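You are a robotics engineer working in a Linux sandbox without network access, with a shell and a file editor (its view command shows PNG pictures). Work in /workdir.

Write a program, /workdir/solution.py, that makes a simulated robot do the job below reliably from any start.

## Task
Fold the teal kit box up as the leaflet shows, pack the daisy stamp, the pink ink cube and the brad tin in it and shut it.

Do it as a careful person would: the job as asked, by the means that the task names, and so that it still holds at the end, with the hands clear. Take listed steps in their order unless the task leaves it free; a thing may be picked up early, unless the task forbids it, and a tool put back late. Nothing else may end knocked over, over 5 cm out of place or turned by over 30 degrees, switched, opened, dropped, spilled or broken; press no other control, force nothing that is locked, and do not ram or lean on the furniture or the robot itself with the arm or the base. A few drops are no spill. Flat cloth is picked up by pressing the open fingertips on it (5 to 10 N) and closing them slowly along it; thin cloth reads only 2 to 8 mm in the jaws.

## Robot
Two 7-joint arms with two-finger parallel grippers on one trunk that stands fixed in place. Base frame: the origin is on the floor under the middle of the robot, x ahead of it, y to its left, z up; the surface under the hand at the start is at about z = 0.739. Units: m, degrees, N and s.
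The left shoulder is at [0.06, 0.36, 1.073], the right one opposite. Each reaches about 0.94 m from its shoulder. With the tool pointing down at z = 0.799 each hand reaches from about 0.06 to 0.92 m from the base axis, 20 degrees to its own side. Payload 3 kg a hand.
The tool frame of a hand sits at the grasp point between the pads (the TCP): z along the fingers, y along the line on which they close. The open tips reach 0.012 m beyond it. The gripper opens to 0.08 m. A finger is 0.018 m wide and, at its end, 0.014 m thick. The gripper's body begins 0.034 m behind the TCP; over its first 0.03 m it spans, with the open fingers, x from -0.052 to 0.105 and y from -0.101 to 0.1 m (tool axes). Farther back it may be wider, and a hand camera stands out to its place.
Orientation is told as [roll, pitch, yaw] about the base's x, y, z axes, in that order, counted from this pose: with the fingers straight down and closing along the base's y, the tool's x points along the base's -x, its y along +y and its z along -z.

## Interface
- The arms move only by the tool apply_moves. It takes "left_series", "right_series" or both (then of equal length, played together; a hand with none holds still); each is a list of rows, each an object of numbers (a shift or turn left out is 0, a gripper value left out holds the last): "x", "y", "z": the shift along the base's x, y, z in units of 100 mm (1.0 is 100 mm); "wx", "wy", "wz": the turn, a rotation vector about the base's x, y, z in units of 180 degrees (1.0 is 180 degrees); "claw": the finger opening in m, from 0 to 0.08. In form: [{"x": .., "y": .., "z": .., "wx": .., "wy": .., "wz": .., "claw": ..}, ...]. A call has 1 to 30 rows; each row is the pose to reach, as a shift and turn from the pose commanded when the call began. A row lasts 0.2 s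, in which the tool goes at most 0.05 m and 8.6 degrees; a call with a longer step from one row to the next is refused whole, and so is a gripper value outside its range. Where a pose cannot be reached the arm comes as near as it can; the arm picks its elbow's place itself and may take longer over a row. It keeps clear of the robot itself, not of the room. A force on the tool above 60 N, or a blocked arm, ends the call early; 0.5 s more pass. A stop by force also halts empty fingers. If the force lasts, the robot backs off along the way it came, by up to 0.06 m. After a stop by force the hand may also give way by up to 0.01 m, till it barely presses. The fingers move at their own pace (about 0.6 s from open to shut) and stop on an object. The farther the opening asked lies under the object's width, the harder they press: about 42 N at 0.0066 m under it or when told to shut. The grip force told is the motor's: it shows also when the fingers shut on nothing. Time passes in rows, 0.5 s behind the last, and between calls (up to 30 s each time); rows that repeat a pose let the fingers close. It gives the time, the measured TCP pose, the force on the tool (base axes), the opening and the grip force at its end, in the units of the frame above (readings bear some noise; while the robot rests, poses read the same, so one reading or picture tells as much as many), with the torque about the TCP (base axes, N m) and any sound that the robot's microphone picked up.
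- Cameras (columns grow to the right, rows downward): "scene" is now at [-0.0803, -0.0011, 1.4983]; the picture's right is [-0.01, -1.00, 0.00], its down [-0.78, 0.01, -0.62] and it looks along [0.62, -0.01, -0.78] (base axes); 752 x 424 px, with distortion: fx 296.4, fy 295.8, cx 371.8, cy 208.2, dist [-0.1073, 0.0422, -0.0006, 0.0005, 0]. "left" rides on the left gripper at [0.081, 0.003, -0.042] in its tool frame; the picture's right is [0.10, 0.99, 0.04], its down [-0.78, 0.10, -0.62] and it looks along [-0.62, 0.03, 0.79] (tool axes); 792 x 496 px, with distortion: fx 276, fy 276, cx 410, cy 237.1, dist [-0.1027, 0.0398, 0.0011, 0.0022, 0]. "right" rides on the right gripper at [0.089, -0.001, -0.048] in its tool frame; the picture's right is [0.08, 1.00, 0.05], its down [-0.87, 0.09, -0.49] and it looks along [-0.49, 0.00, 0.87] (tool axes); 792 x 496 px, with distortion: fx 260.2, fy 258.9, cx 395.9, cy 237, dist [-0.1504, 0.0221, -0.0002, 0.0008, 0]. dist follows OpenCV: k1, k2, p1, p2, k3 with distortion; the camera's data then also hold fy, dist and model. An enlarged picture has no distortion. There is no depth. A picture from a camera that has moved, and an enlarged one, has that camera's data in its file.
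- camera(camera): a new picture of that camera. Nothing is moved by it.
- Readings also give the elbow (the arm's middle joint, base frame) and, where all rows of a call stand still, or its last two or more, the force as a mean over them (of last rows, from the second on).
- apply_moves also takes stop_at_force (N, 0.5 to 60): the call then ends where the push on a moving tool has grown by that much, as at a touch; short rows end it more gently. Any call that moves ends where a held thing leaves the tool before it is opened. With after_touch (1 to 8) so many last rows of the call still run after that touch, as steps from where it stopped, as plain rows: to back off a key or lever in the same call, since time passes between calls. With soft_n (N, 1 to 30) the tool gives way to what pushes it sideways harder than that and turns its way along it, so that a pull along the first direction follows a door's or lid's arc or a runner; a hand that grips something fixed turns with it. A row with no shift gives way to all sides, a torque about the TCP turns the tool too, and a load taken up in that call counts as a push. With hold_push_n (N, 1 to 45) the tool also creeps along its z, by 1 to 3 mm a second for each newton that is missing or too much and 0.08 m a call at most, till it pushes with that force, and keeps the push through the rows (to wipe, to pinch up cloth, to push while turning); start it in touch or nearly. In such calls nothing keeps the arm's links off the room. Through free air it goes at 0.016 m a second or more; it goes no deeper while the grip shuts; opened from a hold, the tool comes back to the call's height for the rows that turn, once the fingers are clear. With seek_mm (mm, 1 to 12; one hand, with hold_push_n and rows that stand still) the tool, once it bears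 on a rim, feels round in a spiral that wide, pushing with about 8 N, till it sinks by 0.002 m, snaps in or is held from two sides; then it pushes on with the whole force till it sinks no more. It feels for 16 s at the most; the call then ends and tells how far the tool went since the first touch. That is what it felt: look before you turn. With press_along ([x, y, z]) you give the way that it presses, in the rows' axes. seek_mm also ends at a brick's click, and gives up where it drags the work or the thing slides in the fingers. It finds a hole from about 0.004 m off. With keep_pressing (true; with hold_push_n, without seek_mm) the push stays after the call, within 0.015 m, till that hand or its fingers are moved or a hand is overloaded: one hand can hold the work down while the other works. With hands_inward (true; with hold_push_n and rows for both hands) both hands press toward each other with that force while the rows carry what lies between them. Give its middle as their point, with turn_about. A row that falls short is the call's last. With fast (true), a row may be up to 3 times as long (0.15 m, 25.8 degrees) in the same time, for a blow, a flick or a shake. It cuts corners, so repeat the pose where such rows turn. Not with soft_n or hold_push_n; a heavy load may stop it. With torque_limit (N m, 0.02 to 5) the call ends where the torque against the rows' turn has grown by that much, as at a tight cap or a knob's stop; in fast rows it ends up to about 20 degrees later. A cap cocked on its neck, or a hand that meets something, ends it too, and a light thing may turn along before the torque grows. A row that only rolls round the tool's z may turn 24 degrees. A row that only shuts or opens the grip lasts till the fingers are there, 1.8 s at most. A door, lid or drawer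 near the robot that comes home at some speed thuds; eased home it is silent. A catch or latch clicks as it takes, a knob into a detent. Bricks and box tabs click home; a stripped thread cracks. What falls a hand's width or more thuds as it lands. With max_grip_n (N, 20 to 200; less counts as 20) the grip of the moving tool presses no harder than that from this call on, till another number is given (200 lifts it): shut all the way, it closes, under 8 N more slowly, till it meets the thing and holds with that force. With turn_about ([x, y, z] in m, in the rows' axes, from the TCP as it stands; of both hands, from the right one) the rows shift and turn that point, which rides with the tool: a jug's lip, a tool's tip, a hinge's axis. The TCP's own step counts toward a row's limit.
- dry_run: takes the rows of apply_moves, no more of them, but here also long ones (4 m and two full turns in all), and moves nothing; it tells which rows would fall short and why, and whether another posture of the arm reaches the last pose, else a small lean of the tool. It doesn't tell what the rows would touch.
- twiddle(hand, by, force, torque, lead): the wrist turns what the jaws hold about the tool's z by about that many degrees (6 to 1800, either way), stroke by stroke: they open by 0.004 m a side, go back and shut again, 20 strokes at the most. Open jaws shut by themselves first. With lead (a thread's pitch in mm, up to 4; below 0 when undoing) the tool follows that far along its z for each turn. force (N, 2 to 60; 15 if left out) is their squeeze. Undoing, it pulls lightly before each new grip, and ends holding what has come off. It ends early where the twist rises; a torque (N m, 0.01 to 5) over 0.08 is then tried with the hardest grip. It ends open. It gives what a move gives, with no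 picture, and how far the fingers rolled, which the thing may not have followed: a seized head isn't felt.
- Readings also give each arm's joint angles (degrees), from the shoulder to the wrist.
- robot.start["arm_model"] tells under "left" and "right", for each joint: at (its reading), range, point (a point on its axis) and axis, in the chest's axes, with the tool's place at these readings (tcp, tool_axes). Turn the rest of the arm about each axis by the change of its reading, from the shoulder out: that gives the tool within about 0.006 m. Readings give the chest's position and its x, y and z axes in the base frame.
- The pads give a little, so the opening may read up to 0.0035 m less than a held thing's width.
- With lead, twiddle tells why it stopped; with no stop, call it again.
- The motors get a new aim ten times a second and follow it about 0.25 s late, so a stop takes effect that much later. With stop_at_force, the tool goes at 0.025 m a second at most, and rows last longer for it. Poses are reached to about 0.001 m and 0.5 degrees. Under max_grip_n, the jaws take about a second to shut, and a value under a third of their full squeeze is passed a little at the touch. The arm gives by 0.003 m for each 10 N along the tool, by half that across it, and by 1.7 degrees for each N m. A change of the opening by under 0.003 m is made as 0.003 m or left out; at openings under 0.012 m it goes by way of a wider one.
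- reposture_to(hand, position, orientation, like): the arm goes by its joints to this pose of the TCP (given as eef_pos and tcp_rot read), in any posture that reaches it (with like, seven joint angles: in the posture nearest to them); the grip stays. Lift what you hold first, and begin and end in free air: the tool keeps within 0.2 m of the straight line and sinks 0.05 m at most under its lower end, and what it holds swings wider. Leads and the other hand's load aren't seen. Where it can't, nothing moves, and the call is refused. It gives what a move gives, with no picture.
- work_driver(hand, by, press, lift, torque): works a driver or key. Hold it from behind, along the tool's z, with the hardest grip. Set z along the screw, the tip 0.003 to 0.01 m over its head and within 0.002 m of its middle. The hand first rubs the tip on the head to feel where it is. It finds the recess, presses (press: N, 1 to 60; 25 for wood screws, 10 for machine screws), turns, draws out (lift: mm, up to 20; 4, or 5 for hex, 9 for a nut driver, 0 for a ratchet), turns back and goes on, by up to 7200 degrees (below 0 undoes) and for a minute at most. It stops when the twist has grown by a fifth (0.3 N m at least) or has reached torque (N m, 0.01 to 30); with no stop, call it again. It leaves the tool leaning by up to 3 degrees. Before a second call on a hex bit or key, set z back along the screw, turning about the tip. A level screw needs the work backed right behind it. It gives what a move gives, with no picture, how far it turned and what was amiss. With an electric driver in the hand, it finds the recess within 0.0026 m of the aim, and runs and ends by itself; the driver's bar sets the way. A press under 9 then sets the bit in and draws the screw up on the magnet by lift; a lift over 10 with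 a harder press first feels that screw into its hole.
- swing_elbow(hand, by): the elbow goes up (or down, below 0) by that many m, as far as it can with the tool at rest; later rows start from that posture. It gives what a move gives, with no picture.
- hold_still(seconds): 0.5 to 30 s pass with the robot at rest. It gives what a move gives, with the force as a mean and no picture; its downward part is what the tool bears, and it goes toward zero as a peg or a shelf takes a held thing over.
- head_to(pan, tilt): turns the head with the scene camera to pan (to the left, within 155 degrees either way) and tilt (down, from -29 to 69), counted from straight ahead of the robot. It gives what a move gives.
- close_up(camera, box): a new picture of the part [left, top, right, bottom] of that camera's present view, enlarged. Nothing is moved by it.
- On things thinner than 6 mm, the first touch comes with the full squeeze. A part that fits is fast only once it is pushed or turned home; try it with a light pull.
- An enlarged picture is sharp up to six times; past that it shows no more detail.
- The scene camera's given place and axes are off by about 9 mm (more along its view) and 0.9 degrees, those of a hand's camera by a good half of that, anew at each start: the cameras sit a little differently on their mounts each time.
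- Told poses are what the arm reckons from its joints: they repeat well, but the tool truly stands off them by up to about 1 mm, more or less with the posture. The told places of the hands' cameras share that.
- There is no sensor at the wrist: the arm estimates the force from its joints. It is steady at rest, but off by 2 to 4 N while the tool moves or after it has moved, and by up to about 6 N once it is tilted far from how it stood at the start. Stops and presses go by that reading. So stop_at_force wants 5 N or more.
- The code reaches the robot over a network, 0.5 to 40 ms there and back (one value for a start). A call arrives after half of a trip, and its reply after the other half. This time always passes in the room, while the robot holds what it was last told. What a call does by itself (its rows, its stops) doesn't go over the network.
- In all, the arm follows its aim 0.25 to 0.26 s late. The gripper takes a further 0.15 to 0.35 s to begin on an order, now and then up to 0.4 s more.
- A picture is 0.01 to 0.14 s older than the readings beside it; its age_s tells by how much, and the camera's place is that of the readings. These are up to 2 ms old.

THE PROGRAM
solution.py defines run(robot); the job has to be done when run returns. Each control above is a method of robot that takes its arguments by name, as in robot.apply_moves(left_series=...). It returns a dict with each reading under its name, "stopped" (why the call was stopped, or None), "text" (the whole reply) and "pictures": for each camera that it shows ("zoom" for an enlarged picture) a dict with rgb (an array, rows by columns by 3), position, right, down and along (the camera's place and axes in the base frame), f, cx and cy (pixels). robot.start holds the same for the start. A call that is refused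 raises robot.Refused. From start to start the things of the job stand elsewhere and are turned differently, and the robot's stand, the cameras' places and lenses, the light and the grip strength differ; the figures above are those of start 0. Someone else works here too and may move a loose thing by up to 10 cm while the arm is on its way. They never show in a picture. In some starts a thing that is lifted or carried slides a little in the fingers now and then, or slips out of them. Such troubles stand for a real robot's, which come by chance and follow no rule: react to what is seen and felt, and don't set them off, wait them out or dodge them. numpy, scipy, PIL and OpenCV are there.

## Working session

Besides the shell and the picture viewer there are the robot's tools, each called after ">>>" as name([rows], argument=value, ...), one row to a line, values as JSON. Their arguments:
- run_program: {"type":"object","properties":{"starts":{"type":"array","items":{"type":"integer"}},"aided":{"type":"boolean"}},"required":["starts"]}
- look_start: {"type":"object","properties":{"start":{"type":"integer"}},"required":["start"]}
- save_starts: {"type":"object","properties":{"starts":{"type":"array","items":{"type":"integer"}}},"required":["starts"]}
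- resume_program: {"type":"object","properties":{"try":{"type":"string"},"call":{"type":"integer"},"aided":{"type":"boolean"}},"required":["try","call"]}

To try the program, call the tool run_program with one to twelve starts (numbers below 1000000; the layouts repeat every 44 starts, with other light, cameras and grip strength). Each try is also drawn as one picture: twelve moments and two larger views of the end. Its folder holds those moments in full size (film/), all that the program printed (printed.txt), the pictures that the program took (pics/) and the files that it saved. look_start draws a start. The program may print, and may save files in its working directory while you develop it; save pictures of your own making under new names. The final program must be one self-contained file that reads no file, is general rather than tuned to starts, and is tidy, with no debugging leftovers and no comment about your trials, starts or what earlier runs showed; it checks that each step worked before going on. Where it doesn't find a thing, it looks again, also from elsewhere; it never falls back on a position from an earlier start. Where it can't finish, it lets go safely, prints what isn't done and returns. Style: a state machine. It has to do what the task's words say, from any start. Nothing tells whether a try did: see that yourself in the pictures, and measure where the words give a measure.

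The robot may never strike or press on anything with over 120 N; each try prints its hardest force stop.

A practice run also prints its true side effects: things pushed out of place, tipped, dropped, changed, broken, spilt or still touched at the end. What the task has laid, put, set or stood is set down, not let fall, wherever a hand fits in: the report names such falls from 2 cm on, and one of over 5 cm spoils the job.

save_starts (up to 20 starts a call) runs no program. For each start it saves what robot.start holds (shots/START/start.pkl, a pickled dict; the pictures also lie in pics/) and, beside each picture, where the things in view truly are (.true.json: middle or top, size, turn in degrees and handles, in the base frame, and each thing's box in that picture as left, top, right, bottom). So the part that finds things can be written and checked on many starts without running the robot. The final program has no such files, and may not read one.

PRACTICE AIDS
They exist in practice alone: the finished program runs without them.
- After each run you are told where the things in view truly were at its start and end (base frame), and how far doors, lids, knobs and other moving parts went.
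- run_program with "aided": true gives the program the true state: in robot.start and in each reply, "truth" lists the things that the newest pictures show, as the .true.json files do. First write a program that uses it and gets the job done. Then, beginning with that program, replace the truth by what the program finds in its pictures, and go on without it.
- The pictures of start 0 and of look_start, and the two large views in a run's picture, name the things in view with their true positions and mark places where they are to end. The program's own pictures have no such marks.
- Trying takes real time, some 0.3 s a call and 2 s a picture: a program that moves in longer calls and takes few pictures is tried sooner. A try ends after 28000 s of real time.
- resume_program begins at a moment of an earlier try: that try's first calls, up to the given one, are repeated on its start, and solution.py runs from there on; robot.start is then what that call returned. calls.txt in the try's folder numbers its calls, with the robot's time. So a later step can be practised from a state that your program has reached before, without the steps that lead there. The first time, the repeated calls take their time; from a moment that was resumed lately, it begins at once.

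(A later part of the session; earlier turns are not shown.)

```bash
cd /workdir && cat src/c_arms.py src/d_vision.py
```

```text
# ---------------------------------------------------------------------------------------------- the arms

FINGER, TIP = 14.0, 12.0
TOOL_AT_ZERO = np.diag([-1.0, 1.0, -1.0])
GIVE_PER_NEWTON = 0.33
NEAREST_WALL = 270, 690  # The arms stay inside this border until the table's end has been seen.


def tool(camera, lean=0.0):
    """Fingers down, the hand's camera toward the given bearing; a positive lean tips the hand toward it."""
    return rz(camera) @ ry(lean) @ np.diag([1.0, -1.0, -1.0])


def put(point, axes, on_tool=(0, 0, TIP)):
    """The pose that puts a point of the tool, by default the middle of the tips, at the given point."""
    return np.asarray(point, float) - axes @ np.asarray(on_tool, float), axes


def put_corner(point, axes, toward):
    """The same for the centre of that rounded corner of the tips, 4 mm in radius, which leads the given way."""
    return put(point, axes, (4.75 * np.sign(axes[:, 0] @ toward), 0, TIP - 4))


def put_back(point, axes, toward, gap=0.0):
    """The same for the outer edge of that fingertip which leads the given way."""
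    return put(point, axes, (0, (gap / 2 + FINGER) * np.sign(axes[:, 1] @ toward), TIP))


def shifted(pose, shift):
    return pose[0] + shift, pose[1]


def between(a, b, share):
    return a[0] + (b[0] - a[0]) * share, turn(turn_vector(b[1] @ a[1].T) * share) @ a[1]


def signed_angle(a, b, axis):
    return np.degrees(np.arctan2(dot(np.cross(a, b), axis), dot(a, b)))


class Arms:
    """Moves the hands along poses in the base frame and keeps the latest readings."""

    def __init__(self, robot):
        self.robot = robot
        self.reading = robot.start
        self.clicks = 0
        self.aim = {hand: self.pose(hand) for hand in SIDE}
        self.unsure, self.pushing = set(), {}
        self.wall, self.swing = NEAREST_WALL, 30
        model, chest = robot.start["arm_model"], np.array(robot.start["chest position"])
        self.shoulder = {hand: 1000 * (chest + model[hand]["point"][0]) for hand in SIDE}
        self.limits = {hand: np.array(model[hand]["range"]) for hand in SIDE}

    def call(self, control, **arguments):
        try:
            reply = getattr(self.robot, control)(**arguments)
        except self.robot.Refused as refusal:
            raise Setback(f"{control} was refused: {refusal}") from refusal
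        if "left_eef_pos" in reply:
            self.reading = reply
        self.clicks += sum(line.count("click") for line in reply["text"].splitlines() if "heard" in line)
        if "other arm" in reply["text"]:
            self.swing = min(self.swing + 12, 54)
        if "blocked" in (reply["stopped"] or ""):
            self.wall = self.wall[0], max(self.wall[1] - 30, NEAREST_WALL[1] - 60)
        return reply

    def pose(self, hand):
        axes = Rotation.from_euler("xyz", self.reading[f"{hand}_tcp_rot"], degrees=True).as_matrix()
        return 1000 * np.array(self.reading[f"{hand}_eef_pos"]), axes @ TOOL_AT_ZERO

    def force(self, hand):
        return np.array(self.reading[f"{hand}_ft_force"])

    def gap(self, hand):
        return 1000 * self.reading[f"{hand}_finger_gap"]

    def wait(self, seconds):
        """Rests; a hand that has had to give way meanwhile takes up its push again."""
        if self.call("hold_still", seconds=seconds)["stopped"]:
            self.restart(SIDE)
            for hand, force in list(self.pushing.items()):
                self.press(hand, force, rows=5)

    def restart(self, hands):
        for hand in hands:
            self.aim[hand] = self.pose(hand)
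            self.unsure.add(hand)

    def play(self, series, **options):
        """One call of rows. Returns why it ended early, if it did; the aims then restart from the readings."""
        reply = self.call("apply_moves", **{f"{hand}_series": rows for hand, rows in series.items()}, **options)
        self.pushing = {hand: force for hand, force in self.pushing.items() if hand not in series}
        why = reply["stopped"] or ("a pose was out of reach" if "short by" in reply["text"] else None)
        if why:
            self.restart(SIDE if reply["stopped"] else series)
        return why

    def rows(self, paths, step, swing):
        """Cuts the paths into equally many rows of at most step mm and swing degrees."""
        count = max(map(len, paths.values()), default=0)
        paths = {hand: [self.aim[hand], *path, *path[-1:] * (count - len(path))] for hand, path in paths.items()}
        rows = {hand: [] for hand in paths}
        for i in range(count):
            legs = [path[i:i + 2] for path in paths.values()]
            parts = max(max(length(b[0] - a[0]) / step, length(turn_vector(b[1] @ a[1].T)) / swing) for a, b in legs)
            for hand, (a, b) in zip(paths, legs):
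                rows[hand] += [between(a, b, share) for share in np.linspace(0, 1, int(parts) + 2)[1:]]
        return rows

    def row(self, hand, pose, gap):
        place, axes = self.aim[hand]
        values = np.r_[(pose[0] - place) / 100, turn_vector(pose[1] @ axes.T) / 180]
        row = dict(zip(("x", "y", "z", "wx", "wy", "wz"), values.tolist()))
        return row if gap is None else {**row, "claw": gap / 1000}

    def move(self, paths, gaps=None, step=40, swing=8, guard=None):
        """Follows the paths. With a guard in newtons it tells whether a touch ended them; other stops raise."""
        paths = {hand: path if isinstance(path, list) else [path] for hand, path in paths.items()}
        for hand in self.unsure & set(paths):
            if length(self.force(hand)) < 6:
                self.aim[hand] = self.pose(hand)
                self.unsure.discard(hand)
        rows = self.rows(paths, step, swing)
        options = {"stop_at_force": guard} if guard else {}
        while any(rows.values()):
            why = self.play({hand: [self.row(hand, pose, (gaps or {}).get(hand)) for pose in poses[:30]]
                             for hand, poses in rows.items()}, **options)
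            done = 30
            if why is None:
                self.aim.update({hand: poses[:30][-1] for hand, poses in rows.items()})
            elif "left the tool" in why:
                hand = max(rows, key=lambda h: length(rows[h][:30][-1][0] - rows[h][0][0]))
                done = int(np.argmin([length(pose[0] - self.aim[hand][0]) for pose in rows[hand][:30]]))
            elif guard and "reach" not in why:
                return True
            else:
                raise Setback(why)
            rows = {hand: poses[done:] for hand, poses in rows.items()}
            if why:
                rows = self.rows(rows, step, swing)
        return False

    def lower(self, hand, pose):
        """Sinks slowly to the pose, or until it is stopped twice at one height. Returns how far it stays above."""
        for _ in range(6):
            before = self.pose(hand)[0][2]
            if not self.move({hand: pose}, step=2.5, guard=11) or self.pose(hand)[0][2] > before - 2:
                break
        return self.pose(hand)[0][2] - pose[0][2]

    def grip(self, hand, gap, **options):
        for _ in range(2):
            if not self.play({hand: [{"claw": gap / 1000}] * 2}, **options):
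                break

    def press(self, hand, force, gap=None, rows=3, keep=True):
        """Lets the hand sink until it bears down with the force."""
        row = {} if gap is None else {"claw": gap / 1000}
        why = self.play({hand: [row] * rows}, hold_push_n=force, keep_pressing=keep, press_along=[0, 0, -1])
        if why and "left the tool" not in why:
            raise Setback(why)
        place = np.append(self.aim[hand][0][:2], self.pose(hand)[0][2] - GIVE_PER_NEWTON * force)
        self.aim[hand] = place, self.aim[hand][1]
        self.unsure.add(hand)
        if keep:
            self.pushing[hand] = force

    def postures(self, hand, pose):
        """Joint angles that reach the pose, rated by their room to the limits and by where they put the elbow."""
        s, (low, high), (place, axes) = SIDE[hand], self.limits[hand].T, pose
        roll, down = np.arange(low[6], high[6], 0.25), axes[:, 2]
        offset = np.outer(sind(s * roll), axes[:, 1]) - np.outer(cosd(roll), axes[:, 0])
        wrist = place - 207 * down - 88 * offset - self.shoulder[hand]
        upper, fore, far = np.hypot(316, 82.5), np.hypot(384, 82.5), length(wrist)
        wrist = unit(wrist)
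        with np.errstate(invalid="ignore"):
            at_shoulder = np.arccos((upper**2 + far**2 - fore**2) / (2 * upper * far)) + np.arctan2(82.5, 316)
            at_wrist = np.arccos((fore**2 + far**2 - upper**2) / (2 * fore * far)) + np.arctan2(82.5, 384)
            spread = np.arccos(np.cos(at_wrist) / np.hypot(wrist @ down, dot(wrist, offset)))
        found = []
        for branch, forward in itertools.product((1, -1), (1, -1)):
            bend = np.arctan2(wrist @ down, dot(wrist, offset)) + branch * spread
            forearm = np.cos(bend)[:, None] * offset + np.sin(bend)[:, None] * down
            elbow = unit(np.cross(wrist, forearm))
            arm = np.cos(at_shoulder)[:, None] * wrist + np.sin(at_shoulder)[:, None] * np.cross(wrist, elbow)
            pan, top = bearing(forward * arm.T), self.shoulder[hand] + 316 * arm
            bulges = [top, *(top - 82.5 * np.cross(arm, elbow) + k * elbow for k in (-65, 65))]
            found.append(np.c_[s * pan, forward * np.degrees(np.arccos(np.clip(arm[:, 2], -1, 1))),
                               s * signed_angle(np.c_[-sind(pan), cosd(pan), 0 * pan], elbow, arm),
                               np.degrees(at_shoulder + at_wrist),
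                               s * signed_angle(elbow, np.cross(offset, down), forearm),
                               wrap(17 - np.degrees(bend)) + 73, roll,
                               s * signed_angle(unit(np.cross(UP, wrist)), elbow, wrist) - (far - 580).clip(0) / 8,
                               inside_by(flat(bulges), [self.wall]).min(0) - 60])
        found = np.concatenate(found)
        found = found[np.isfinite(found).all(1)]
        found = found[np.abs(found[:, 4]) < 120]
        if not len(found):
            return np.array([self.reading[f"{hand}_joint angles"]]), np.array([-np.inf])
        joints, swing, off_wall = found[:, :7], found[:, 7], found[:, 8]
        room = np.c_[joints - low, high - joints, joints[:, 3] - 30].min(1)
        awkward = np.abs(swing - self.swing) + (75 - off_wall).clip(0) + 3 * (55 - off_wall).clip(0)
        return joints, np.minimum(room, 20) + 3 * np.minimum(room, 0) - awkward / 3

    def best_posture(self, hand, poses):
        """The merit and the joints of that posture for the first pose which stays best along the others."""
        choices, merit = self.postures(hand, poses[0])
        joints = choices
        for (a, b), share in itertools.product(zip(poses, poses[1:]), (1 / 3, 2 / 3, 1)):
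            options, merits = self.postures(hand, between(a, b, share))
            steps = cdist(joints, options)
            joints = options[steps.argmin(1)]
            merit = np.minimum(merit, merits[steps.argmin(1)] - (steps.min(1) - 60).clip(0))
        return merit.max(), choices[merit.argmax()]

    def take_posture(self, hand, pose, work=()):
        """Goes to the pose by the joints, in a posture that suits the work to come."""
        like = self.best_posture(hand, [pose, *work])[1]
        angles = Rotation.from_matrix(pose[1] @ TOOL_AT_ZERO).as_euler("xyz", degrees=True)
        reply = self.call("reposture_to", hand=hand, position=(pose[0] / 1000).tolist(),
                          orientation=angles.tolist(), like=like.tolist())
        self.unsure.discard(hand)
        self.pushing.pop(hand, None)
        self.aim[hand] = self.pose(hand) if reply["stopped"] else pose
        if reply["stopped"]:
            raise Setback(reply["stopped"])


# ---------------------------------------------------------------------------------------------- seeing the card

Matches = namedtuple("Matches", "view panels points pixels normals sought")
PLACE = ("x", "y", "yaw")
SHRINK = 2


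def sample(image, pixels):
    pixels = np.clip(pixels, -1e4, 1e4).astype(np.float32)
    return cv2.remap(image, pixels[..., 0], pixels[..., 1], cv2.INTER_LINEAR, borderMode=cv2.BORDER_REPLICATE)


def tealness(rgb):
    return (rgb[..., 1] - rgb[..., 0]) / (rgb[..., 1] + rgb[..., 0] + 4)


def is_teal(rgb):
    return (tealness(rgb) > 0.165) & (rgb[..., 2] > rgb[..., 0]) & (rgb[..., 1] > 12)


def blobs(mask):
    """The connected parts of a mask, largest first."""
    count, labels, stats, _ = cv2.connectedComponentsWithStats(mask.astype(np.uint8))
    return [labels == i for i in sorted(range(1, count), key=lambda i: -stats[i, cv2.CC_STAT_AREA])[:30]]


class View:
    """A picture freed of distortion. mount is the error of its camera's told pose: a shift and a turn."""

    def __init__(self, camera, picture, mount):
        self.camera = camera
        self.focus = np.array([picture["f"], picture.get("fy", picture["f"])])
        self.centre = np.array([picture["cx"], picture["cy"]])
        self.told = 1000 * np.array(picture["position"]), np.array([picture[k] for k in ("right", "down", "along")]).T
        self.rgb = np.asarray(picture["rgb"], np.float32)
        self.size = np.array(self.rgb.shape[1::-1])
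        if picture.get("dist") is not None:
            lens = np.array([[self.focus[0], 0, self.centre[0]], [0, self.focus[1], self.centre[1]], [0, 0, 1]])
            self.rgb = cv2.undistort(self.rgb, lens, np.asarray(picture["dist"], float))
        self.rgb = cv2.GaussianBlur(self.rgb, (0, 0), 0.6)
        self.card = self.card_mask()
        self.areas = np.bincount(self.card.ravel())
        self.remount(mount)

    def remount(self, mount):
        self.eye, self.axes = compose(self.told, (mount[:3], turn(mount[3:])))

    def card_mask(self):
        """The larger teal patches, numbered and with their holes filled."""
        teal = is_teal(self.rgb[::SHRINK, ::SHRINK]).astype(np.uint8)
        parts = blobs(cv2.morphologyEx(cv2.medianBlur(teal, 3), cv2.MORPH_CLOSE, np.ones((4, 4), np.uint8)))
        mask = np.zeros_like(teal)
        for number, part in enumerate(parts, 1):
            if part.sum() > 0.15 * parts[0].sum():
                rims, _ = cv2.findContours(part.astype(np.uint8), cv2.RETR_EXTERNAL, cv2.CHAIN_APPROX_SIMPLE)
                cv2.drawContours(mask, rims, -1, number, -1, offset=(-1, -1))
        return mask

    def project(self, points):
        local = (np.asarray(points, float) - self.eye) @ self.axes
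        return self.centre + self.focus * local[..., :2] / np.maximum(local[..., 2:], 5)

    def rays(self, pixels):
        return unit(np.c_[(pixels - self.centre) / self.focus, np.ones(len(pixels))] @ self.axes.T)

    def on_plane(self, pixels, height):
        rays = self.rays(pixels)
        return self.eye + rays * ((height - self.eye[2]) / np.minimum(rays[:, 2], -1e-3))[:, None]

    def shows(self, pixels, border=0):
        return ((pixels >= border) & (pixels < self.size - border)).all(-1)

    def overlap(self, corners):
        drawn = np.zeros_like(self.card)
        for panel in corners:
            cv2.fillConvexPoly(drawn, np.round(self.project(panel) * (8 / SHRINK)).astype(np.int32), 1, shift=3)
        covered = np.bincount(self.card[drawn > 0], minlength=len(self.areas))
        return covered[1:].sum() / max(covered[0] + self.areas[1:] @ (covered[1:] > 0), 1)


def overlap(views, box):
    """How well the box's silhouette covers the teal patches that it touches in the views, from 0 to 1."""
    corners = panel_corners(box)
    return np.mean([view.overlap(corners) for view in views])


def best_of(views, box, changes):
    """The box with that change which fits best; one that is hardly better than none is not made."""
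    return {**box, **max([{}, *changes], key=lambda change: overlap(views, {**box, **change}) - 3e-4 * bool(change))}


def fit_silhouette(views, box, free=PLACE, steps=(16, 8, 4, 2)):
    for step in steps:
        for _ in range(10):
            before = box
            for key in free:
                size = step * (0.4 if key == "yaw" else 1)
                box = best_of(views, box, [{key: box[key] + size}, {key: box[key] - size}])
            if box == before:
                break
    return box


def search_box(view, box):
    """Finds the box anywhere in a view, however it is turned."""
    if not view.card.any():
        return box
    middle = np.concatenate(panel_corners({**box, "x": 0, "y": 0, "yaw": 0})).mean(0)
    seen = view.on_plane(np.argwhere(view.card)[:, ::-1] * SHRINK, middle[2]).mean(0)
    guesses = [{**box, **dict(zip("xy", seen - rz(yaw) @ middle)), "yaw": yaw} for yaw in range(-180, 180, 30)]
    guesses = sorted((fit_silhouette([view], guess, steps=(16, 8)) for guess in guesses),
                     key=lambda guess: -overlap([view], guess))
    return max((fit_silhouette([view], guess, steps=(4, 2)) for guess in guesses[:5]),
               key=lambda guess: overlap([view], guess))


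def expected_edges(view, frames):
    """Points of the card where the view should go from teal to something else, with the outward way there."""
    names, local, world, along, rear, cut = [], [], [], [], [], []
    for name, (origin, axes) in frames.items():
        panel = PANELS[name]
        face = HALF_CARD * np.sign((view.eye - origin) @ axes[:, 2]) * UP
        for i, (a, b) in enumerate(zip(panel.outline, np.roll(panel.outline, -1, 0))):
            points = np.linspace(a, b, int(length(b - a) / 4) + 1)[1:-1] + face
            names += [name] * len(points)
            cut += [i in panel.cut] * len(points)
            local.append(points)
            world.append(points @ axes.T + origin)
            along.append(np.tile(axes @ unit(b - a), (len(points), 1)))
            rear.append(np.tile(np.r_[axes @ face * -2, axes @ edge_normals(panel.outline)[i]], (len(points), 1)))
    local, world, along, rear = map(np.concatenate, (local, world, along, rear))
    pixels = view.project(world)
    normals = unit((view.project(world + along) - pixels) @ [[0, 1], [-1, 0]])
    normals *= np.sign(dot(normals, view.project(world + rear[:, 3:]) - pixels))[:, None]
    core = dot(normals, view.project(world + rear[:, :3]) - pixels)
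    at, inside, outside = (first_hit(frames, view.eye, view.rays(pixels + normals * np.reshape(way, (-1, 1))))
                           for way in (0, -3, np.maximum(core, 0) + 3))
    keep = (at > length(world - view.eye) - 2) & np.isfinite(inside) & view.shows(pixels, 12)
    keep &= np.isinf(outside) | (np.array(cut) & (core > 1.5))
    keep &= (world - view.eye) @ view.axes[:, 2] > 30
    return np.array(names)[keep], local[keep], pixels[keep], normals[keep]


def match_edges(view, box, span):
    """Looks up to span pixels to both sides of each expected edge for the place where the teal ends."""
    names, points, pixels, normals = expected_edges(view, panel_frames(box))
    if not len(points):
        return Matches(view, names, points, pixels, normals, names)
    ways = np.arange(-span - 3, span + 3.1, 0.5)
    across = pixels[:, None] + normals[:, None] * ways[:, None]
    beside = normals[:, None] @ [[0, 1], [-1, 0]]
    colours = np.mean([sample(view.rgb, across + k * beside) for k in (-1, 0, 1)], 0)
    teal, excess = tealness(colours), colours[..., 1] - colours[..., 0]
    before, after = teal[:, 1:-11], np.minimum(teal[:, 8:-4], teal[:, 10:-2])
    drop = (teal[:, 4:-8] - teal[:, 8:-4]) * ((before > 0.17) & (after < 0.45 * before))
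    pick = np.argmax(drop * np.exp(-0.5 * (ways[6:-6] / span) ** 2), 1)
    rows, window = np.arange(len(pick))[:, None], pick[:, None] + np.arange(3, 11)
    slope = np.maximum(excess[rows, window] - excess[rows, window + 1], 0) ** 2 + 1e-9
    way = dot(slope, ways[window] + 0.25) / slope.sum(1)
    found = drop.max(1) > 0.06
    return Matches(view, names[found], points[found], (pixels + normals * way[:, None])[found], normals[found], names)


def edge_misses(matches, frames):
    world = np.empty_like(matches.points)
    for name, (origin, axes) in frames.items():
        mine = matches.panels == name
        world[mine] = matches.points[mine] @ axes.T + origin
    return dot(matches.view.project(world) - matches.pixels, matches.normals)


def fit_edges(views, box, free=PLACE, mounts=None, spans=(9, 5, 3), slack=1.0):
    """Refines the free values of the box on its edges; given mounts, it refines these too, in place."""
    cameras = list(mounts or ())
    prior = np.r_[[box[key] for key in free], np.zeros(6 * len(cameras))]
    leeway = slack * np.array([1.5 if key == "yaw" else 4 for key in free] + [4, 4, 4, 0.4, 0.4, 0.4] * len(cameras))
    values = np.concatenate([prior[:len(free)], *(mounts[camera] for camera in cameras)])

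    def adopt(trial):
        for camera, mount in zip(cameras, trial[len(free):].reshape(-1, 6)):
            mounts[camera] = mount.copy()
        for view in views:
            if view.camera in cameras:
                view.remount(mounts[view.camera])
        return {**box, **dict(zip(free, trial.tolist()))}

    def misses(trial, matches, scale):
        frames = panel_frames(adopt(trial))
        miss = np.concatenate([edge_misses(m, frames) for m in matches])
        return np.r_[np.sign(miss) * scale * np.sqrt(np.log1p((miss / scale) ** 2)), (trial - prior) / leeway]

    for span in spans:
        matches = [match_edges(view, adopt(values), span) for view in views]
        values = least_squares(misses, values, x_scale=leeway, max_nfev=8, args=(matches, span / 4)).x
    return adopt(values)


def edge_support(views, box):
    """The share of the expected edges that the views show close to where they should be."""
    frames = panel_frames(box)
    matches = [match_edges(view, box, 4) for view in views]
    near = sum((np.abs(edge_misses(m, frames)) < 2.5).sum() for m in matches)
    return near / max(sum(len(m.sought) for m in matches), 30)


def ear_match(views, box, name):
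    """How plainly the brown top edge of an ear shows as a line between the teal to both sides of it."""
    origin, axes = panel_frames(box)[name]
    outline = PANELS[name].outline
    line = np.linspace(outline[1:3], outline[2:4], 16).reshape(-1, 3)
    lines = (line + np.array([-5, 0, 5])[:, None, None] * UP) @ axes.T + origin
    teal = np.array([tealness(sample(view.rgb, view.project(lines))) for view in views]).clip(0, 0.22)
    return (teal[:, ::2].min(1) - teal[:, 1]).clip(0).mean()


def measure_box(views, box, creases):
    """Fits the box's place and the angles of the creases, which may be far from what was expected."""
    stances = (False, True) if "back" in creases else (box["tipped"],)
    box = best_of(views, box, [fit_silhouette(views, {**box, "tipped": tipped}) for tipped in stances])
    box = best_of(views, box, [dict.fromkeys(creases, angle) for angle in range(0, 91, 15)])
    for name in creases:
        box = best_of(views, box, [{name: angle} for angle in range(0, 111, 10)])
    box = fit_silhouette(views, box, PLACE + creases, (4, 2))
    box = fit_edges(views, box, PLACE + creases)
    for name in BACK_EARS:
        if name in creases and box[name] > 55:
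            box[name] = max(range(50, 111), key=lambda angle: ear_match(views, {**box, name: angle}, name))
    return box
```

```bash
cd /workdir && cat src/e_room.py src/f_goods.py src/g_bench.py
```

```text
# ---------------------------------------------------------------------------------------------- the table

Site = namedtuple("Site", "yaws wrists support sweep")
BOARD_SIZE, BOARD_HEIGHT = (97, 233), 6.0
FLOOR = PANELS["floor"].outline[:, :2].tolist()
MAP_STEP = 4


def warmth(rgb):
    return (rgb[..., 0] - rgb[..., 2]) / (rgb[..., 0] + rgb[..., 2] + 4)


def placed(points, places):
    """Points of the box frame as they lie on the table for each place (x, y, yaw)."""
    return flat(places)[..., None] + np.exp(1j * np.radians(places[..., 2:])) * flat(points)


def outside_by(spots, corners):
    """How far the spots lie outside a convex polygon."""
    corners = corners[:, :2] @ np.eye(2, 3)
    normals = edge_normals(corners)
    return -inside_by(spots, zip(bearing(normals.T), dot(normals, corners)))


def slide(start, end, count):
    """Places from start to end along which the middle of the card goes straight."""
    def middle(places):
        return 58 * np.stack([-sind(places[..., 2]), cosd(places[..., 2]), 0 * places[..., 2]], -1)

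    way = np.linspace(start + middle(start), end + middle(end), count + 1)[1:]
    return way - middle(way)


class Table:
    """Where the table ends and what stands on it, as the head's camera sees it; chooses places to work at."""

    def __init__(self, view, box):
        self.view, self.centre = view, box_frame(box)[0]
        self.outline = np.concatenate(panel_corners(box)) - self.centre
        self.grid = np.dstack(np.meshgrid(np.arange(100, 1200, MAP_STEP), np.arange(-900, 750, MAP_STEP), box["z"]))
        self.rgb = sample(view.rgb, view.project(self.grid))
        blank = np.ones(self.rgb.shape[:2], np.uint8)
        for corners in panel_corners(box):
            cv2.fillConvexPoly(blank, np.round((corners - self.grid[0, 0])[:, :2] / MAP_STEP).astype(np.int32), 0)
        self.off_blank = MAP_STEP * cv2.distanceTransform(blank, cv2.DIST_L2, 3)
        self.warmth = np.median(warmth(self.rgb)[(self.off_blank > 15) & (self.off_blank < 90)])
        self.front = self.find_edge(np.arange(156, 205, 1.0), np.arange(-500, 400, 15))
        behind = self.front[1] - self.centre @ heading(self.front[0])
        self.end = self.find_edge([self.front[0] + 90], np.arange(20, 550, 10) - behind)
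        self.wall = self.end[0], self.end[1] + 30
        self.leaflet = self.find_leaflet()
        self.board = self.find_board()
        self.things = [self.board]

    def find_edge(self, ways, along):
        """The nearest straight line, seen from the blank in one of the ways, at which the wood ends."""
        distances = np.arange((self.outline @ heading(np.mean(ways))).max() - 80, 850, 3)
        scores = []
        for way in ways:
            line = self.centre + distances[:, None, None] * heading(way) + along[:, None] * heading(way + 90)
            near, far = (sample(self.view.rgb, self.view.project(line + k * heading(way))) + 4 for k in (-7, 5))
            ratio = np.log(near / far)
            change = np.abs(ratio.mean(-1)) + 1.5 * np.ptp(ratio, axis=-1)
            scores.append((change.clip(0, 0.45) ** 2 * (warmth(near) > 0.6 * self.warmth) * ~is_teal(far)).mean(1))
        scores = np.array(scores)
        first = np.argmax(scores.max(0) > 0.6 * scores.max())
        way, far = np.unravel_index(np.argmax(scores[:, :first + 10]), scores[:, :first + 10].shape)
        return ways[way], distances[far] + self.centre @ heading(ways[way])

    def find_leaflet(self):
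        """The leaflet stands a little in front of where its lowest teal drawings seem to lie on the table."""
        spots = flat(self.grid)
        depth = inside_by(spots, [self.front])
        drawn = is_teal(self.rgb) & (self.off_blank > 30) & (depth > 450) & (inside_by(spots, [self.end]) > 0)
        drawn = cv2.erode(drawn.astype(np.uint8), np.ones((5, 5), np.uint8)) > 0
        if not drawn.any():
            raise Setback("the leaflet is not in sight")
        return self.front[0] + 180, depth[drawn].min() - 70 - self.front[1]

    def find_board(self):
        """The corners of the grey board."""
        on_table = inside_by(flat(self.grid), [self.front, self.end, self.leaflet]) > 0
        grey = (warmth(self.rgb) < self.warmth / 2 - 0.04) & on_table & (self.off_blank > 6)
        grey = cv2.morphologyEx(cv2.medianBlur(grey.astype(np.uint8), 3), cv2.MORPH_CLOSE, np.ones((6, 6), np.uint8))
        shapes = [cv2.minAreaRect(self.grid[part][:, :2].astype(np.float32)) for part in blobs(grey)]
        misfits = [length(np.sort(shape[1]) - BOARD_SIZE) for shape in shapes]
        if min(misfits, default=np.inf) > 90:
            raise Setback("the goods board is not in sight")
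        return cv2.boxPoints(shapes[int(np.argmin(misfits))]).astype(float)

    def clearance(self, spots):
        """The room between the spots and the robot, the wall, the leaflet and whatever lies on the table."""
        room = inside_by(spots, [(180, -180), self.wall, self.leaflet])
        return np.min([room, *(outside_by(spots, corners) for corners in self.things)], 0)

    def trouble(self, places, card, support):
        """Grows as the card comes near an obstacle or its points of support come near the table's edge."""
        room = self.clearance(placed(card, places)).min(-1)
        hold = inside_by(placed(support, places), [self.front, self.end]).min(-1)
        return (30 - room).clip(0) ** 2 + (20 - hold).clip(0) ** 2

    def way_to(self, site, box, shoulders):
        """The places that lead the box from where it is to the best one for the work, if moving it is worth while."""
        here = np.array([box["x"], box["y"], wrap(box["yaw"] + 150) - 150])
        yaws = np.arange(site.yaws[0], site.yaws[-1] + 1, 5)
        places = np.r_[[here], list(itertools.product(range(280, 760, 15), range(-450, 200, 15), yaws))]
        cost = self.trouble(places, np.r_[footprint(box), site.sweep], site.support)
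        cost += ((places[:, 2] - site.yaws[1]) / 3) ** 2 + 1e4 * (np.abs(places[:, 2] - yaws.mean()) > np.ptp(yaws) / 2 + 4)
        for hand, wrists in site.wrists.items():
            far = np.abs(placed(wrists, places) - flat(shoulders[hand]))
            cost += ((far.max(1) - 660).clip(0) / 8) ** 2 + (far.max(1) - 750).clip(0) ** 2
            cost += ((360 - far.min(1)).clip(0) / 3) ** 2
        away = length((places - here)[:, :2])
        cost += away / 4 + ((away - 170).clip(0) / 4) ** 2
        cost[0] -= 50
        return self.route(box, places[np.argmin(cost)]) if np.argmin(cost) else places[:1]

    def route(self, box, goal):
        """Places that lead the box to the goal, by way of a roomy spot to turn at where it needs one."""
        here, card = np.array([box["x"], box["y"], goal[2] + wrap(box["yaw"] - goal[2])]), footprint(box)
        spots = np.array(list(itertools.product(range(320, 720, 20), range(-480, 120, 20), [0])))
        turns = [spots + np.append(-58 * heading(yaw + 90)[:2], yaw) for yaw in (here[2], goal[2])]
        stops = np.stack(np.broadcast_arrays(here, *turns, goal))
        stops = np.concatenate([np.r_[[here], slide(here, goal, 3)][:, None], stops], 1)
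        cost = sum(self.trouble(slide(a, b, 9), card, FLOOR).mean(0) * length(b - a) / 100 + length(b - a) / 4
                   for a, b in zip(stops, stops[1:]))
        stops = stops[:, np.argmin(cost)]
        legs = [slide(a, b, int(length((b - a) * [1, 1, 3]) / 14) + 1) for a, b in zip(stops, stops[1:])]
        return np.concatenate([stops[:1], *legs])


def footprint(box):
    """Points all over what the card covers, in the box frame."""
    panels = panel_corners({**box, "x": 0, "y": 0, "yaw": 0})
    points = np.concatenate([around(corners[:, :2], 60) for corners in panels])
    return points[np.unique(np.round(points / 12), axis=0, return_index=True)[1]]


# ---------------------------------------------------------------------------------------------- seeing the goods

Good = namedtuple("Good", "slot shapes turns hue bright dull contrast")
Found = namedtuple("Found", "score place yaw corners")
GOOD_HEIGHT = 19.5


def oblong(long, wide):
    return np.array(mirrored([(long / 2, -wide / 2), (long / 2, wide / 2)])) @ np.eye(2, 3)


def disc(across):
    return np.array([across / 2 * heading(angle) for angle in range(0, 360, 10)])


# Each good has its slot in the tray and an outline. Its hue is stronger in one ring round its middle than in another.
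GOODS = {
    "daisy stamp": Good(-53, [oblong(50 * k, 38 * k) for k in (0.95, 1, 1.05)], 180, (1, 1, -2), (0, 4), (7, 11), 0.5),
    "pink ink cube": Good(-1, [oblong(side, side) for side in range(32, 41, 2)], 90, (1, -2, 1), (10, 19), (30, 34), 0.3),
    "brad tin": Good(52, [disc(across) for across in range(40, 51, 2)], 1, (0, 1, 1), (12, 18), (22, 30), 0.25),
}


def ring_mean(image, radii):
    far = np.hypot(*np.mgrid[-radii[1]:radii[1] + 1, -radii[1]:radii[1] + 1])
    ring = (far >= radii[0]) & (far <= radii[1])
    return cv2.filter2D(image, -1, ring / ring.sum())


def outline_match(edges, corners, foot):
    """How well the edges follow the outline of a top face, and that of the foot where it shows, at each pixel."""
    points = around(corners, 1)
    normals = edge_normals(points)
    shows = normals @ foot > 4
    points, normals = np.r_[points, points[shows] + foot], np.r_[normals, normals[shows]]
    half = int(np.abs(points[:, :2]).max()) + 1
    kernel = np.zeros((2 * half + 1, 2 * half + 1), np.complex64)
    np.add.at(kernel, tuple(np.round(points[:, 1::-1]).astype(int).T + half), flat(normals) ** 2)
    return (cv2.filter2D(edges.real, -1, kernel.real) + cv2.filter2D(edges.imag, -1, kernel.imag)) / len(points)


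def find_good(view, name, near, reach):
    """The likeliest place of a good within reach of a point on the surface that it stands on."""
    good, span = GOODS[name], np.arange(-reach - 50, reach + 51)
    grid = np.dstack(np.meshgrid(span, span, 0)) + near
    pixels = view.project(grid + GOOD_HEIGHT * UP)
    logs = np.log(cv2.GaussianBlur(sample(view.rgb, pixels), (0, 0), 0.7) + 12)
    edges = ((np.gradient(logs, axis=1) + 1j * np.gradient(logs, axis=0)) ** 2).sum(-1).astype(np.complex64)
    edges *= view.shows(pixels, 3) / (cv2.dilate(np.abs(edges), np.ones((5, 5), np.uint8)) + 0.002)
    hue = logs @ good.hue
    colour = ((ring_mean(hue, good.bright) - ring_mean(hue, good.dull)) / good.contrast).clip(0, 1)
    colour *= view.shows(pixels, 15) & (length(grid - near) <= reach)
    foot = (view.eye - near) * [1, 1, 0] * GOOD_HEIGHT / (view.eye - near)[2]
    found = []
    for shape, yaw in itertools.product(good.shapes, range(0, good.turns, 3)):
        scores = outline_match(edges, shape @ rz(yaw).T, foot) * colour
        place = grid.reshape(-1, 3)[scores.argmax()]
        found.append(Found(scores.max(), place, yaw, place + shape @ rz(yaw).T))
    return max(found, key=lambda each: each.score)


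# ---------------------------------------------------------------------------------------------- the workbench

ROUGH_TABLE_HEIGHT = 739.0
TRAVEL_HEIGHT = 215.0
HIDDEN_BY_LOCK = {"top": 89, "inner": 91, "left front ear": 90, "right front ear": 90}


class Bench:
    """Keeps track of the box and moves the hands about it. Poses are given in the box frame."""

    def __init__(self, robot):
        self.arms = Arms(robot)
        self.mounts = {camera: np.zeros(6) for camera in ("scene", *SIDE)}
        self.box = flat_blank(500, 0, ROUGH_TABLE_HEIGHT, 0)
        self.table = self.overview = None
        self.locked, self.goods, self.packed = False, {}, set()

    def world(self, pose):
        return compose(box_frame(self.box), pose)

    def local(self, pose):
        origin, axes = box_frame(self.box)
        return (pose[0] - origin) @ axes, axes.T @ pose[1]

    def go(self, hand, path, gap=None, **options):
        path = path if isinstance(path, list) else [path]
        return self.arms.move({hand: [self.world(pose) for pose in path]}, {hand: gap}, **options)

    def approach(self, hand, pose, gap, work=()):
        """Comes down to the pose from high on the hand's own side, in a posture that suits the work."""
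        poses = [self.world(each) for each in (pose, *work)]
        self.arms.take_posture(hand, self.above(hand, poses[0]), [*poses, self.above(hand, poses[-1])])
        self.go(hand, pose, gap)

    def above(self, hand, pose):
        (x, y, z), axes = pose
        return self.roomy(hand, np.array([x, y - 55 * SIDE[hand], max(z, self.box["z"] + TRAVEL_HEIGHT)]), axes)

    def roomy(self, hand, place, axes):
        """The pose in free air, moved away from the wall and from the hand's own shoulder where these are near."""
        place = place + [0, max(170 - inside_by(flat(place), [self.arms.wall]), 0), 0]
        ahead, aside, _ = place - 200 * axes[:, 2] - self.arms.shoulder[hand]
        return place + [max(np.sqrt(max(360**2 - aside**2, 0)) - ahead, 0), 0, 0], axes

    def rise(self, *hands):
        """Lifts the hands straight up and then aside; where an arm runs out of reach up there, it goes by its joints."""
        paths = {}
        for hand in hands:
            pose = self.arms.pose(hand)
            way = self.box["z"] + TRAVEL_HEIGHT - pose[0][2]
            if way > 10:
                paths[hand] = [shifted(pose, way / 2 * UP), self.above(hand, pose)]
        try:
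            self.arms.move(paths)
        except Setback:
            if min(self.arms.pose(hand)[0][2] for hand in paths) < self.box["z"] + 130:
                raise
            for hand, path in paths.items():
                self.arms.take_posture(hand, path[-1])

    def release(self, hand):
        """Sets down what the hand holds, opens it and draws it away."""
        (place, axes), gap = self.arms.pose(hand), self.arms.gap(hand)
        if self.arms.reading[f"{hand}_grip_force"] > 8 and gap > 1:
            if 25 < gap < 56:
                self.arms.lower(hand, (np.append(place[:2], self.box["z"] + 16), axes))
            self.arms.grip(hand, min(gap + 14, 80))
        if place[2] < self.box["z"] + 180:
            self.arms.move({hand: shifted(self.arms.pose(hand), 25 * (UP - axes[:, 2]))}, step=8)

    def let_go(self):
        """Frees both hands. One that pins the card down goes last, unless it is in the other's way."""
        hands = sorted(SIDE, key=lambda hand: self.arms.force(hand)[2])
        try:
            self.release(hands[0])
            self.release(hands[1])
        except Setback:
            self.release(hands[1])
            self.rise(hands[1])
            self.release(hands[0])
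        self.rise(*SIDE)

    def park(self, *hands):
        self.rise(*hands)
        for hand in hands:
            self.arms.take_posture(hand, (np.array([480, -450 * SIDE[hand], self.box["z"] + 280]), tool(-130 * SIDE[hand])))

    def feel(self, hand, pose, leeway=3):
        """How much higher than the pose the hand meets something firm."""
        self.go(hand, shifted(pose, leeway * UP), step=25)
        for _ in range(8):
            self.arms.press(hand, 8, rows=3 + int(leeway / 2), keep=False)
            if self.arms.force(hand)[2] > 5.5:
                return self.arms.pose(hand)[0][2] - self.world(pose)[0][2]
        raise Setback(f"the {hand} hand felt nothing under it")

    def hold(self, hand, spot, axes, gap, force=28, near=False):
        """Pins the card down at the spot; the push stays until the hand moves again."""
        pose = put_corner(np.add(spot, (0, 0, 7)), axes, -UP)
        if near:
            self.go(hand, [shifted(self.local(self.arms.pose(hand)), 75 * UP), shifted(pose, 20 * UP)], gap)
        else:
            self.approach(hand, shifted(pose, 75 * UP), gap, [pose])
        self.go(hand, pose, step=25)
        self.arms.press(hand, force, rows=5)
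        if self.arms.pose(hand)[0][2] < self.world(pose)[0][2] - 8:
            raise Setback(f"the {hand} hand missed what it was to hold")

    def view(self, camera):
        return View(camera, self.arms.call("camera", camera=camera)["pictures"][camera], self.mounts[camera])

    def close_up(self, points):
        pixels = self.overview.project(points)
        frame = np.clip([pixels.min(0) - 22, pixels.max(0) + 22], 0, self.overview.size - 1).astype(int)
        reply = self.arms.call("close_up", camera="scene", box=frame.ravel().tolist())
        return View("scene", reply["pictures"]["zoom"], self.mounts["scene"])

    def view_all_round(self, twist=0, height=240):
        """Pictures of the box from the head and from both hands, which stand back on opposite sides of it."""
        corners = np.concatenate(panel_corners(self.box))
        middle = (corners.min(0) + corners.max(0)) / 2
        self.rise(*SIDE)
        aside = {}
        for hand in sorted(SIDE, key=lambda h: SIDE[h] * (middle - self.arms.pose(h)[0])[1]):
            camera = twist - 90 * SIDE[hand]
            x, y, _ = middle + (height - 20) * heading(camera)
            place = np.array([np.clip(x, 360, 660), y, self.box["z"] + height])
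            aside[hand] = self.roomy(hand, place - [0, 110 * SIDE[hand], 0], tool(camera))
            self.arms.take_posture(hand, self.roomy(hand, place, tool(camera)), [aside[hand]])
        self.arms.move(dict(self.arms.aim), dict.fromkeys(SIDE, 80))
        self.arms.wait(0.5)
        views = [self.close_up(corners), self.view("left"), self.view("right")]
        self.arms.move(aside)
        return views

    def survey(self, *creases):
        """Measures where the box is and how far the creases are folded."""
        creases = tuple(name for name in creases if not (self.locked and name in HIDDEN_BY_LOCK))
        for doubtful in ((), REAR, ("front", *REAR)):
            views = self.view_all_round()
            box = measure_box(views, self.box, tuple(dict.fromkeys(creases + doubtful)))
            if overlap(views, box) > 0.8 and edge_support(views, box) > 0.55:
                self.box = box
                return
            self.box = search_box(self.view("scene"), box)
        raise Setback("the box is not to be made out")

    def glance(self, hand):
        """Corrects the box's place from where the hand hovers, and notices if it has been moved."""
        self.arms.wait(0.5)
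        views = [self.view(hand)]
        box = fit_edges(views, self.box, spans=(14, 7, 4), slack=0.1)
        if edge_support(views, box) < 0.25:
            raise Setback("the box is no longer where it was")
        self.box = box

    def look_round(self):
        """Finds the blank and the table, feels its height and calibrates the cameras on the blank's outline."""
        self.park(*SIDE)
        self.overview = self.view("scene")
        self.box = search_box(self.overview, self.box)
        if overlap([self.overview], self.box) < 0.7:
            self.arms.call("head_to", pan=-10, tilt=50)
            raise Setback("the flat box is not in sight")
        middle = put((0, 0, 2 * HALF_CARD), tool(-120 - self.box["yaw"]))
        self.approach("right", shifted(middle, 80 * UP), 0)
        self.box["z"] += self.feel("right", middle, leeway=25)
        views = [view for place in ((45, 215), (-45, 215), (0, 260)) for view in self.view_all_round(*place)]
        box = fit_edges(views, fit_silhouette(views, self.box), mounts=self.mounts, spans=(20, 12, 6, 3))
        if min(edge_support([view], box) for view in views) < 0.5:
            raise Setback("the pictures of the flat box do not agree")
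        self.box = box
        self.overview.remount(self.mounts["scene"])
        self.table = Table(self.overview, search_box(self.overview, box))

    def way_to(self, site):
        return self.table.way_to(site, {**self.box, "tipped": False}, self.arms.shoulder)

    def slide_blank(self, site):
        """Slides the flat blank to the site under the fingertips of both hands, a part of a turn at a time."""
        for _ in range(6):
            places = self.way_to(site)
            if len(places) == 1:
                return
            places = places[np.abs(places[:, 2] - places[0, 2]) < 60]
            across = -90 - (places[0, 2] + places[-1, 2]) / 2
            grips = {hand: put_corner(100 * s * heading(across) + 2 * UP, tool(across + 90 - 90 * s, 6), -UP)
                     for hand, s in SIDE.items()}
            for hand, pose in grips.items():
                self.approach(hand, shifted(pose, 70 * UP), 0, [pose, self.moved(pose, places[-1])])
            self.glance("left")
            for height, step in ((9, 25), (0, 2)):
                self.arms.move({hand: self.world(shifted(pose, height * UP)) for hand, pose in grips.items()}, step=step)
            self.steer(grips, places)
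            self.survey()
        raise Setback("the blank would not slide into place")

    def moved(self, pose, place):
        """Where a pose comes to be when the box is taken to the place."""
        return self.local(compose(box_frame({**self.box, **dict(zip(PLACE, place))}), pose))

    def steer(self, grips, places):
        """Takes the box along the places with the hands that are on it."""
        if len(places) > 1:
            self.arms.move({hand: [self.world(self.moved(pose, p)) for p in places] for hand, pose in grips.items()})
            self.box.update(zip(PLACE, places[-1]))

    def pinch(self, grasp, work=()):
        """The right hand takes a wall of the box between its fingers."""
        self.park("left")
        self.approach("right", shifted(grasp, -60 * grasp[1][:, 2]), 40, [grasp, *work])
        self.glance("right")
        self.go("right", grasp, step=15)
        self.arms.grip("right", 0)
        if not 0.8 < self.arms.gap("right") < 14:
            raise Setback("the fingers missed the wall")

    def unpinch(self, grasp):
        self.arms.grip("right", 40)
        self.go("right", shifted(grasp, -60 * grasp[1][:, 2]), step=20)

    def drag_to(self, site):
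        """Takes the half-folded box to the site by its right side."""
        places = self.way_to(site)
        if len(places) > 1:
            grasp = compose((np.array([86.5, 0, HALF_CARD]), ry(90 - self.box["right side"])), (34 * UP, tool(90)))
            self.pinch(grasp, [self.moved(grasp, places[-1])])
            self.steer({"right": grasp}, places)
            self.unpinch(grasp)
            self.survey()
```

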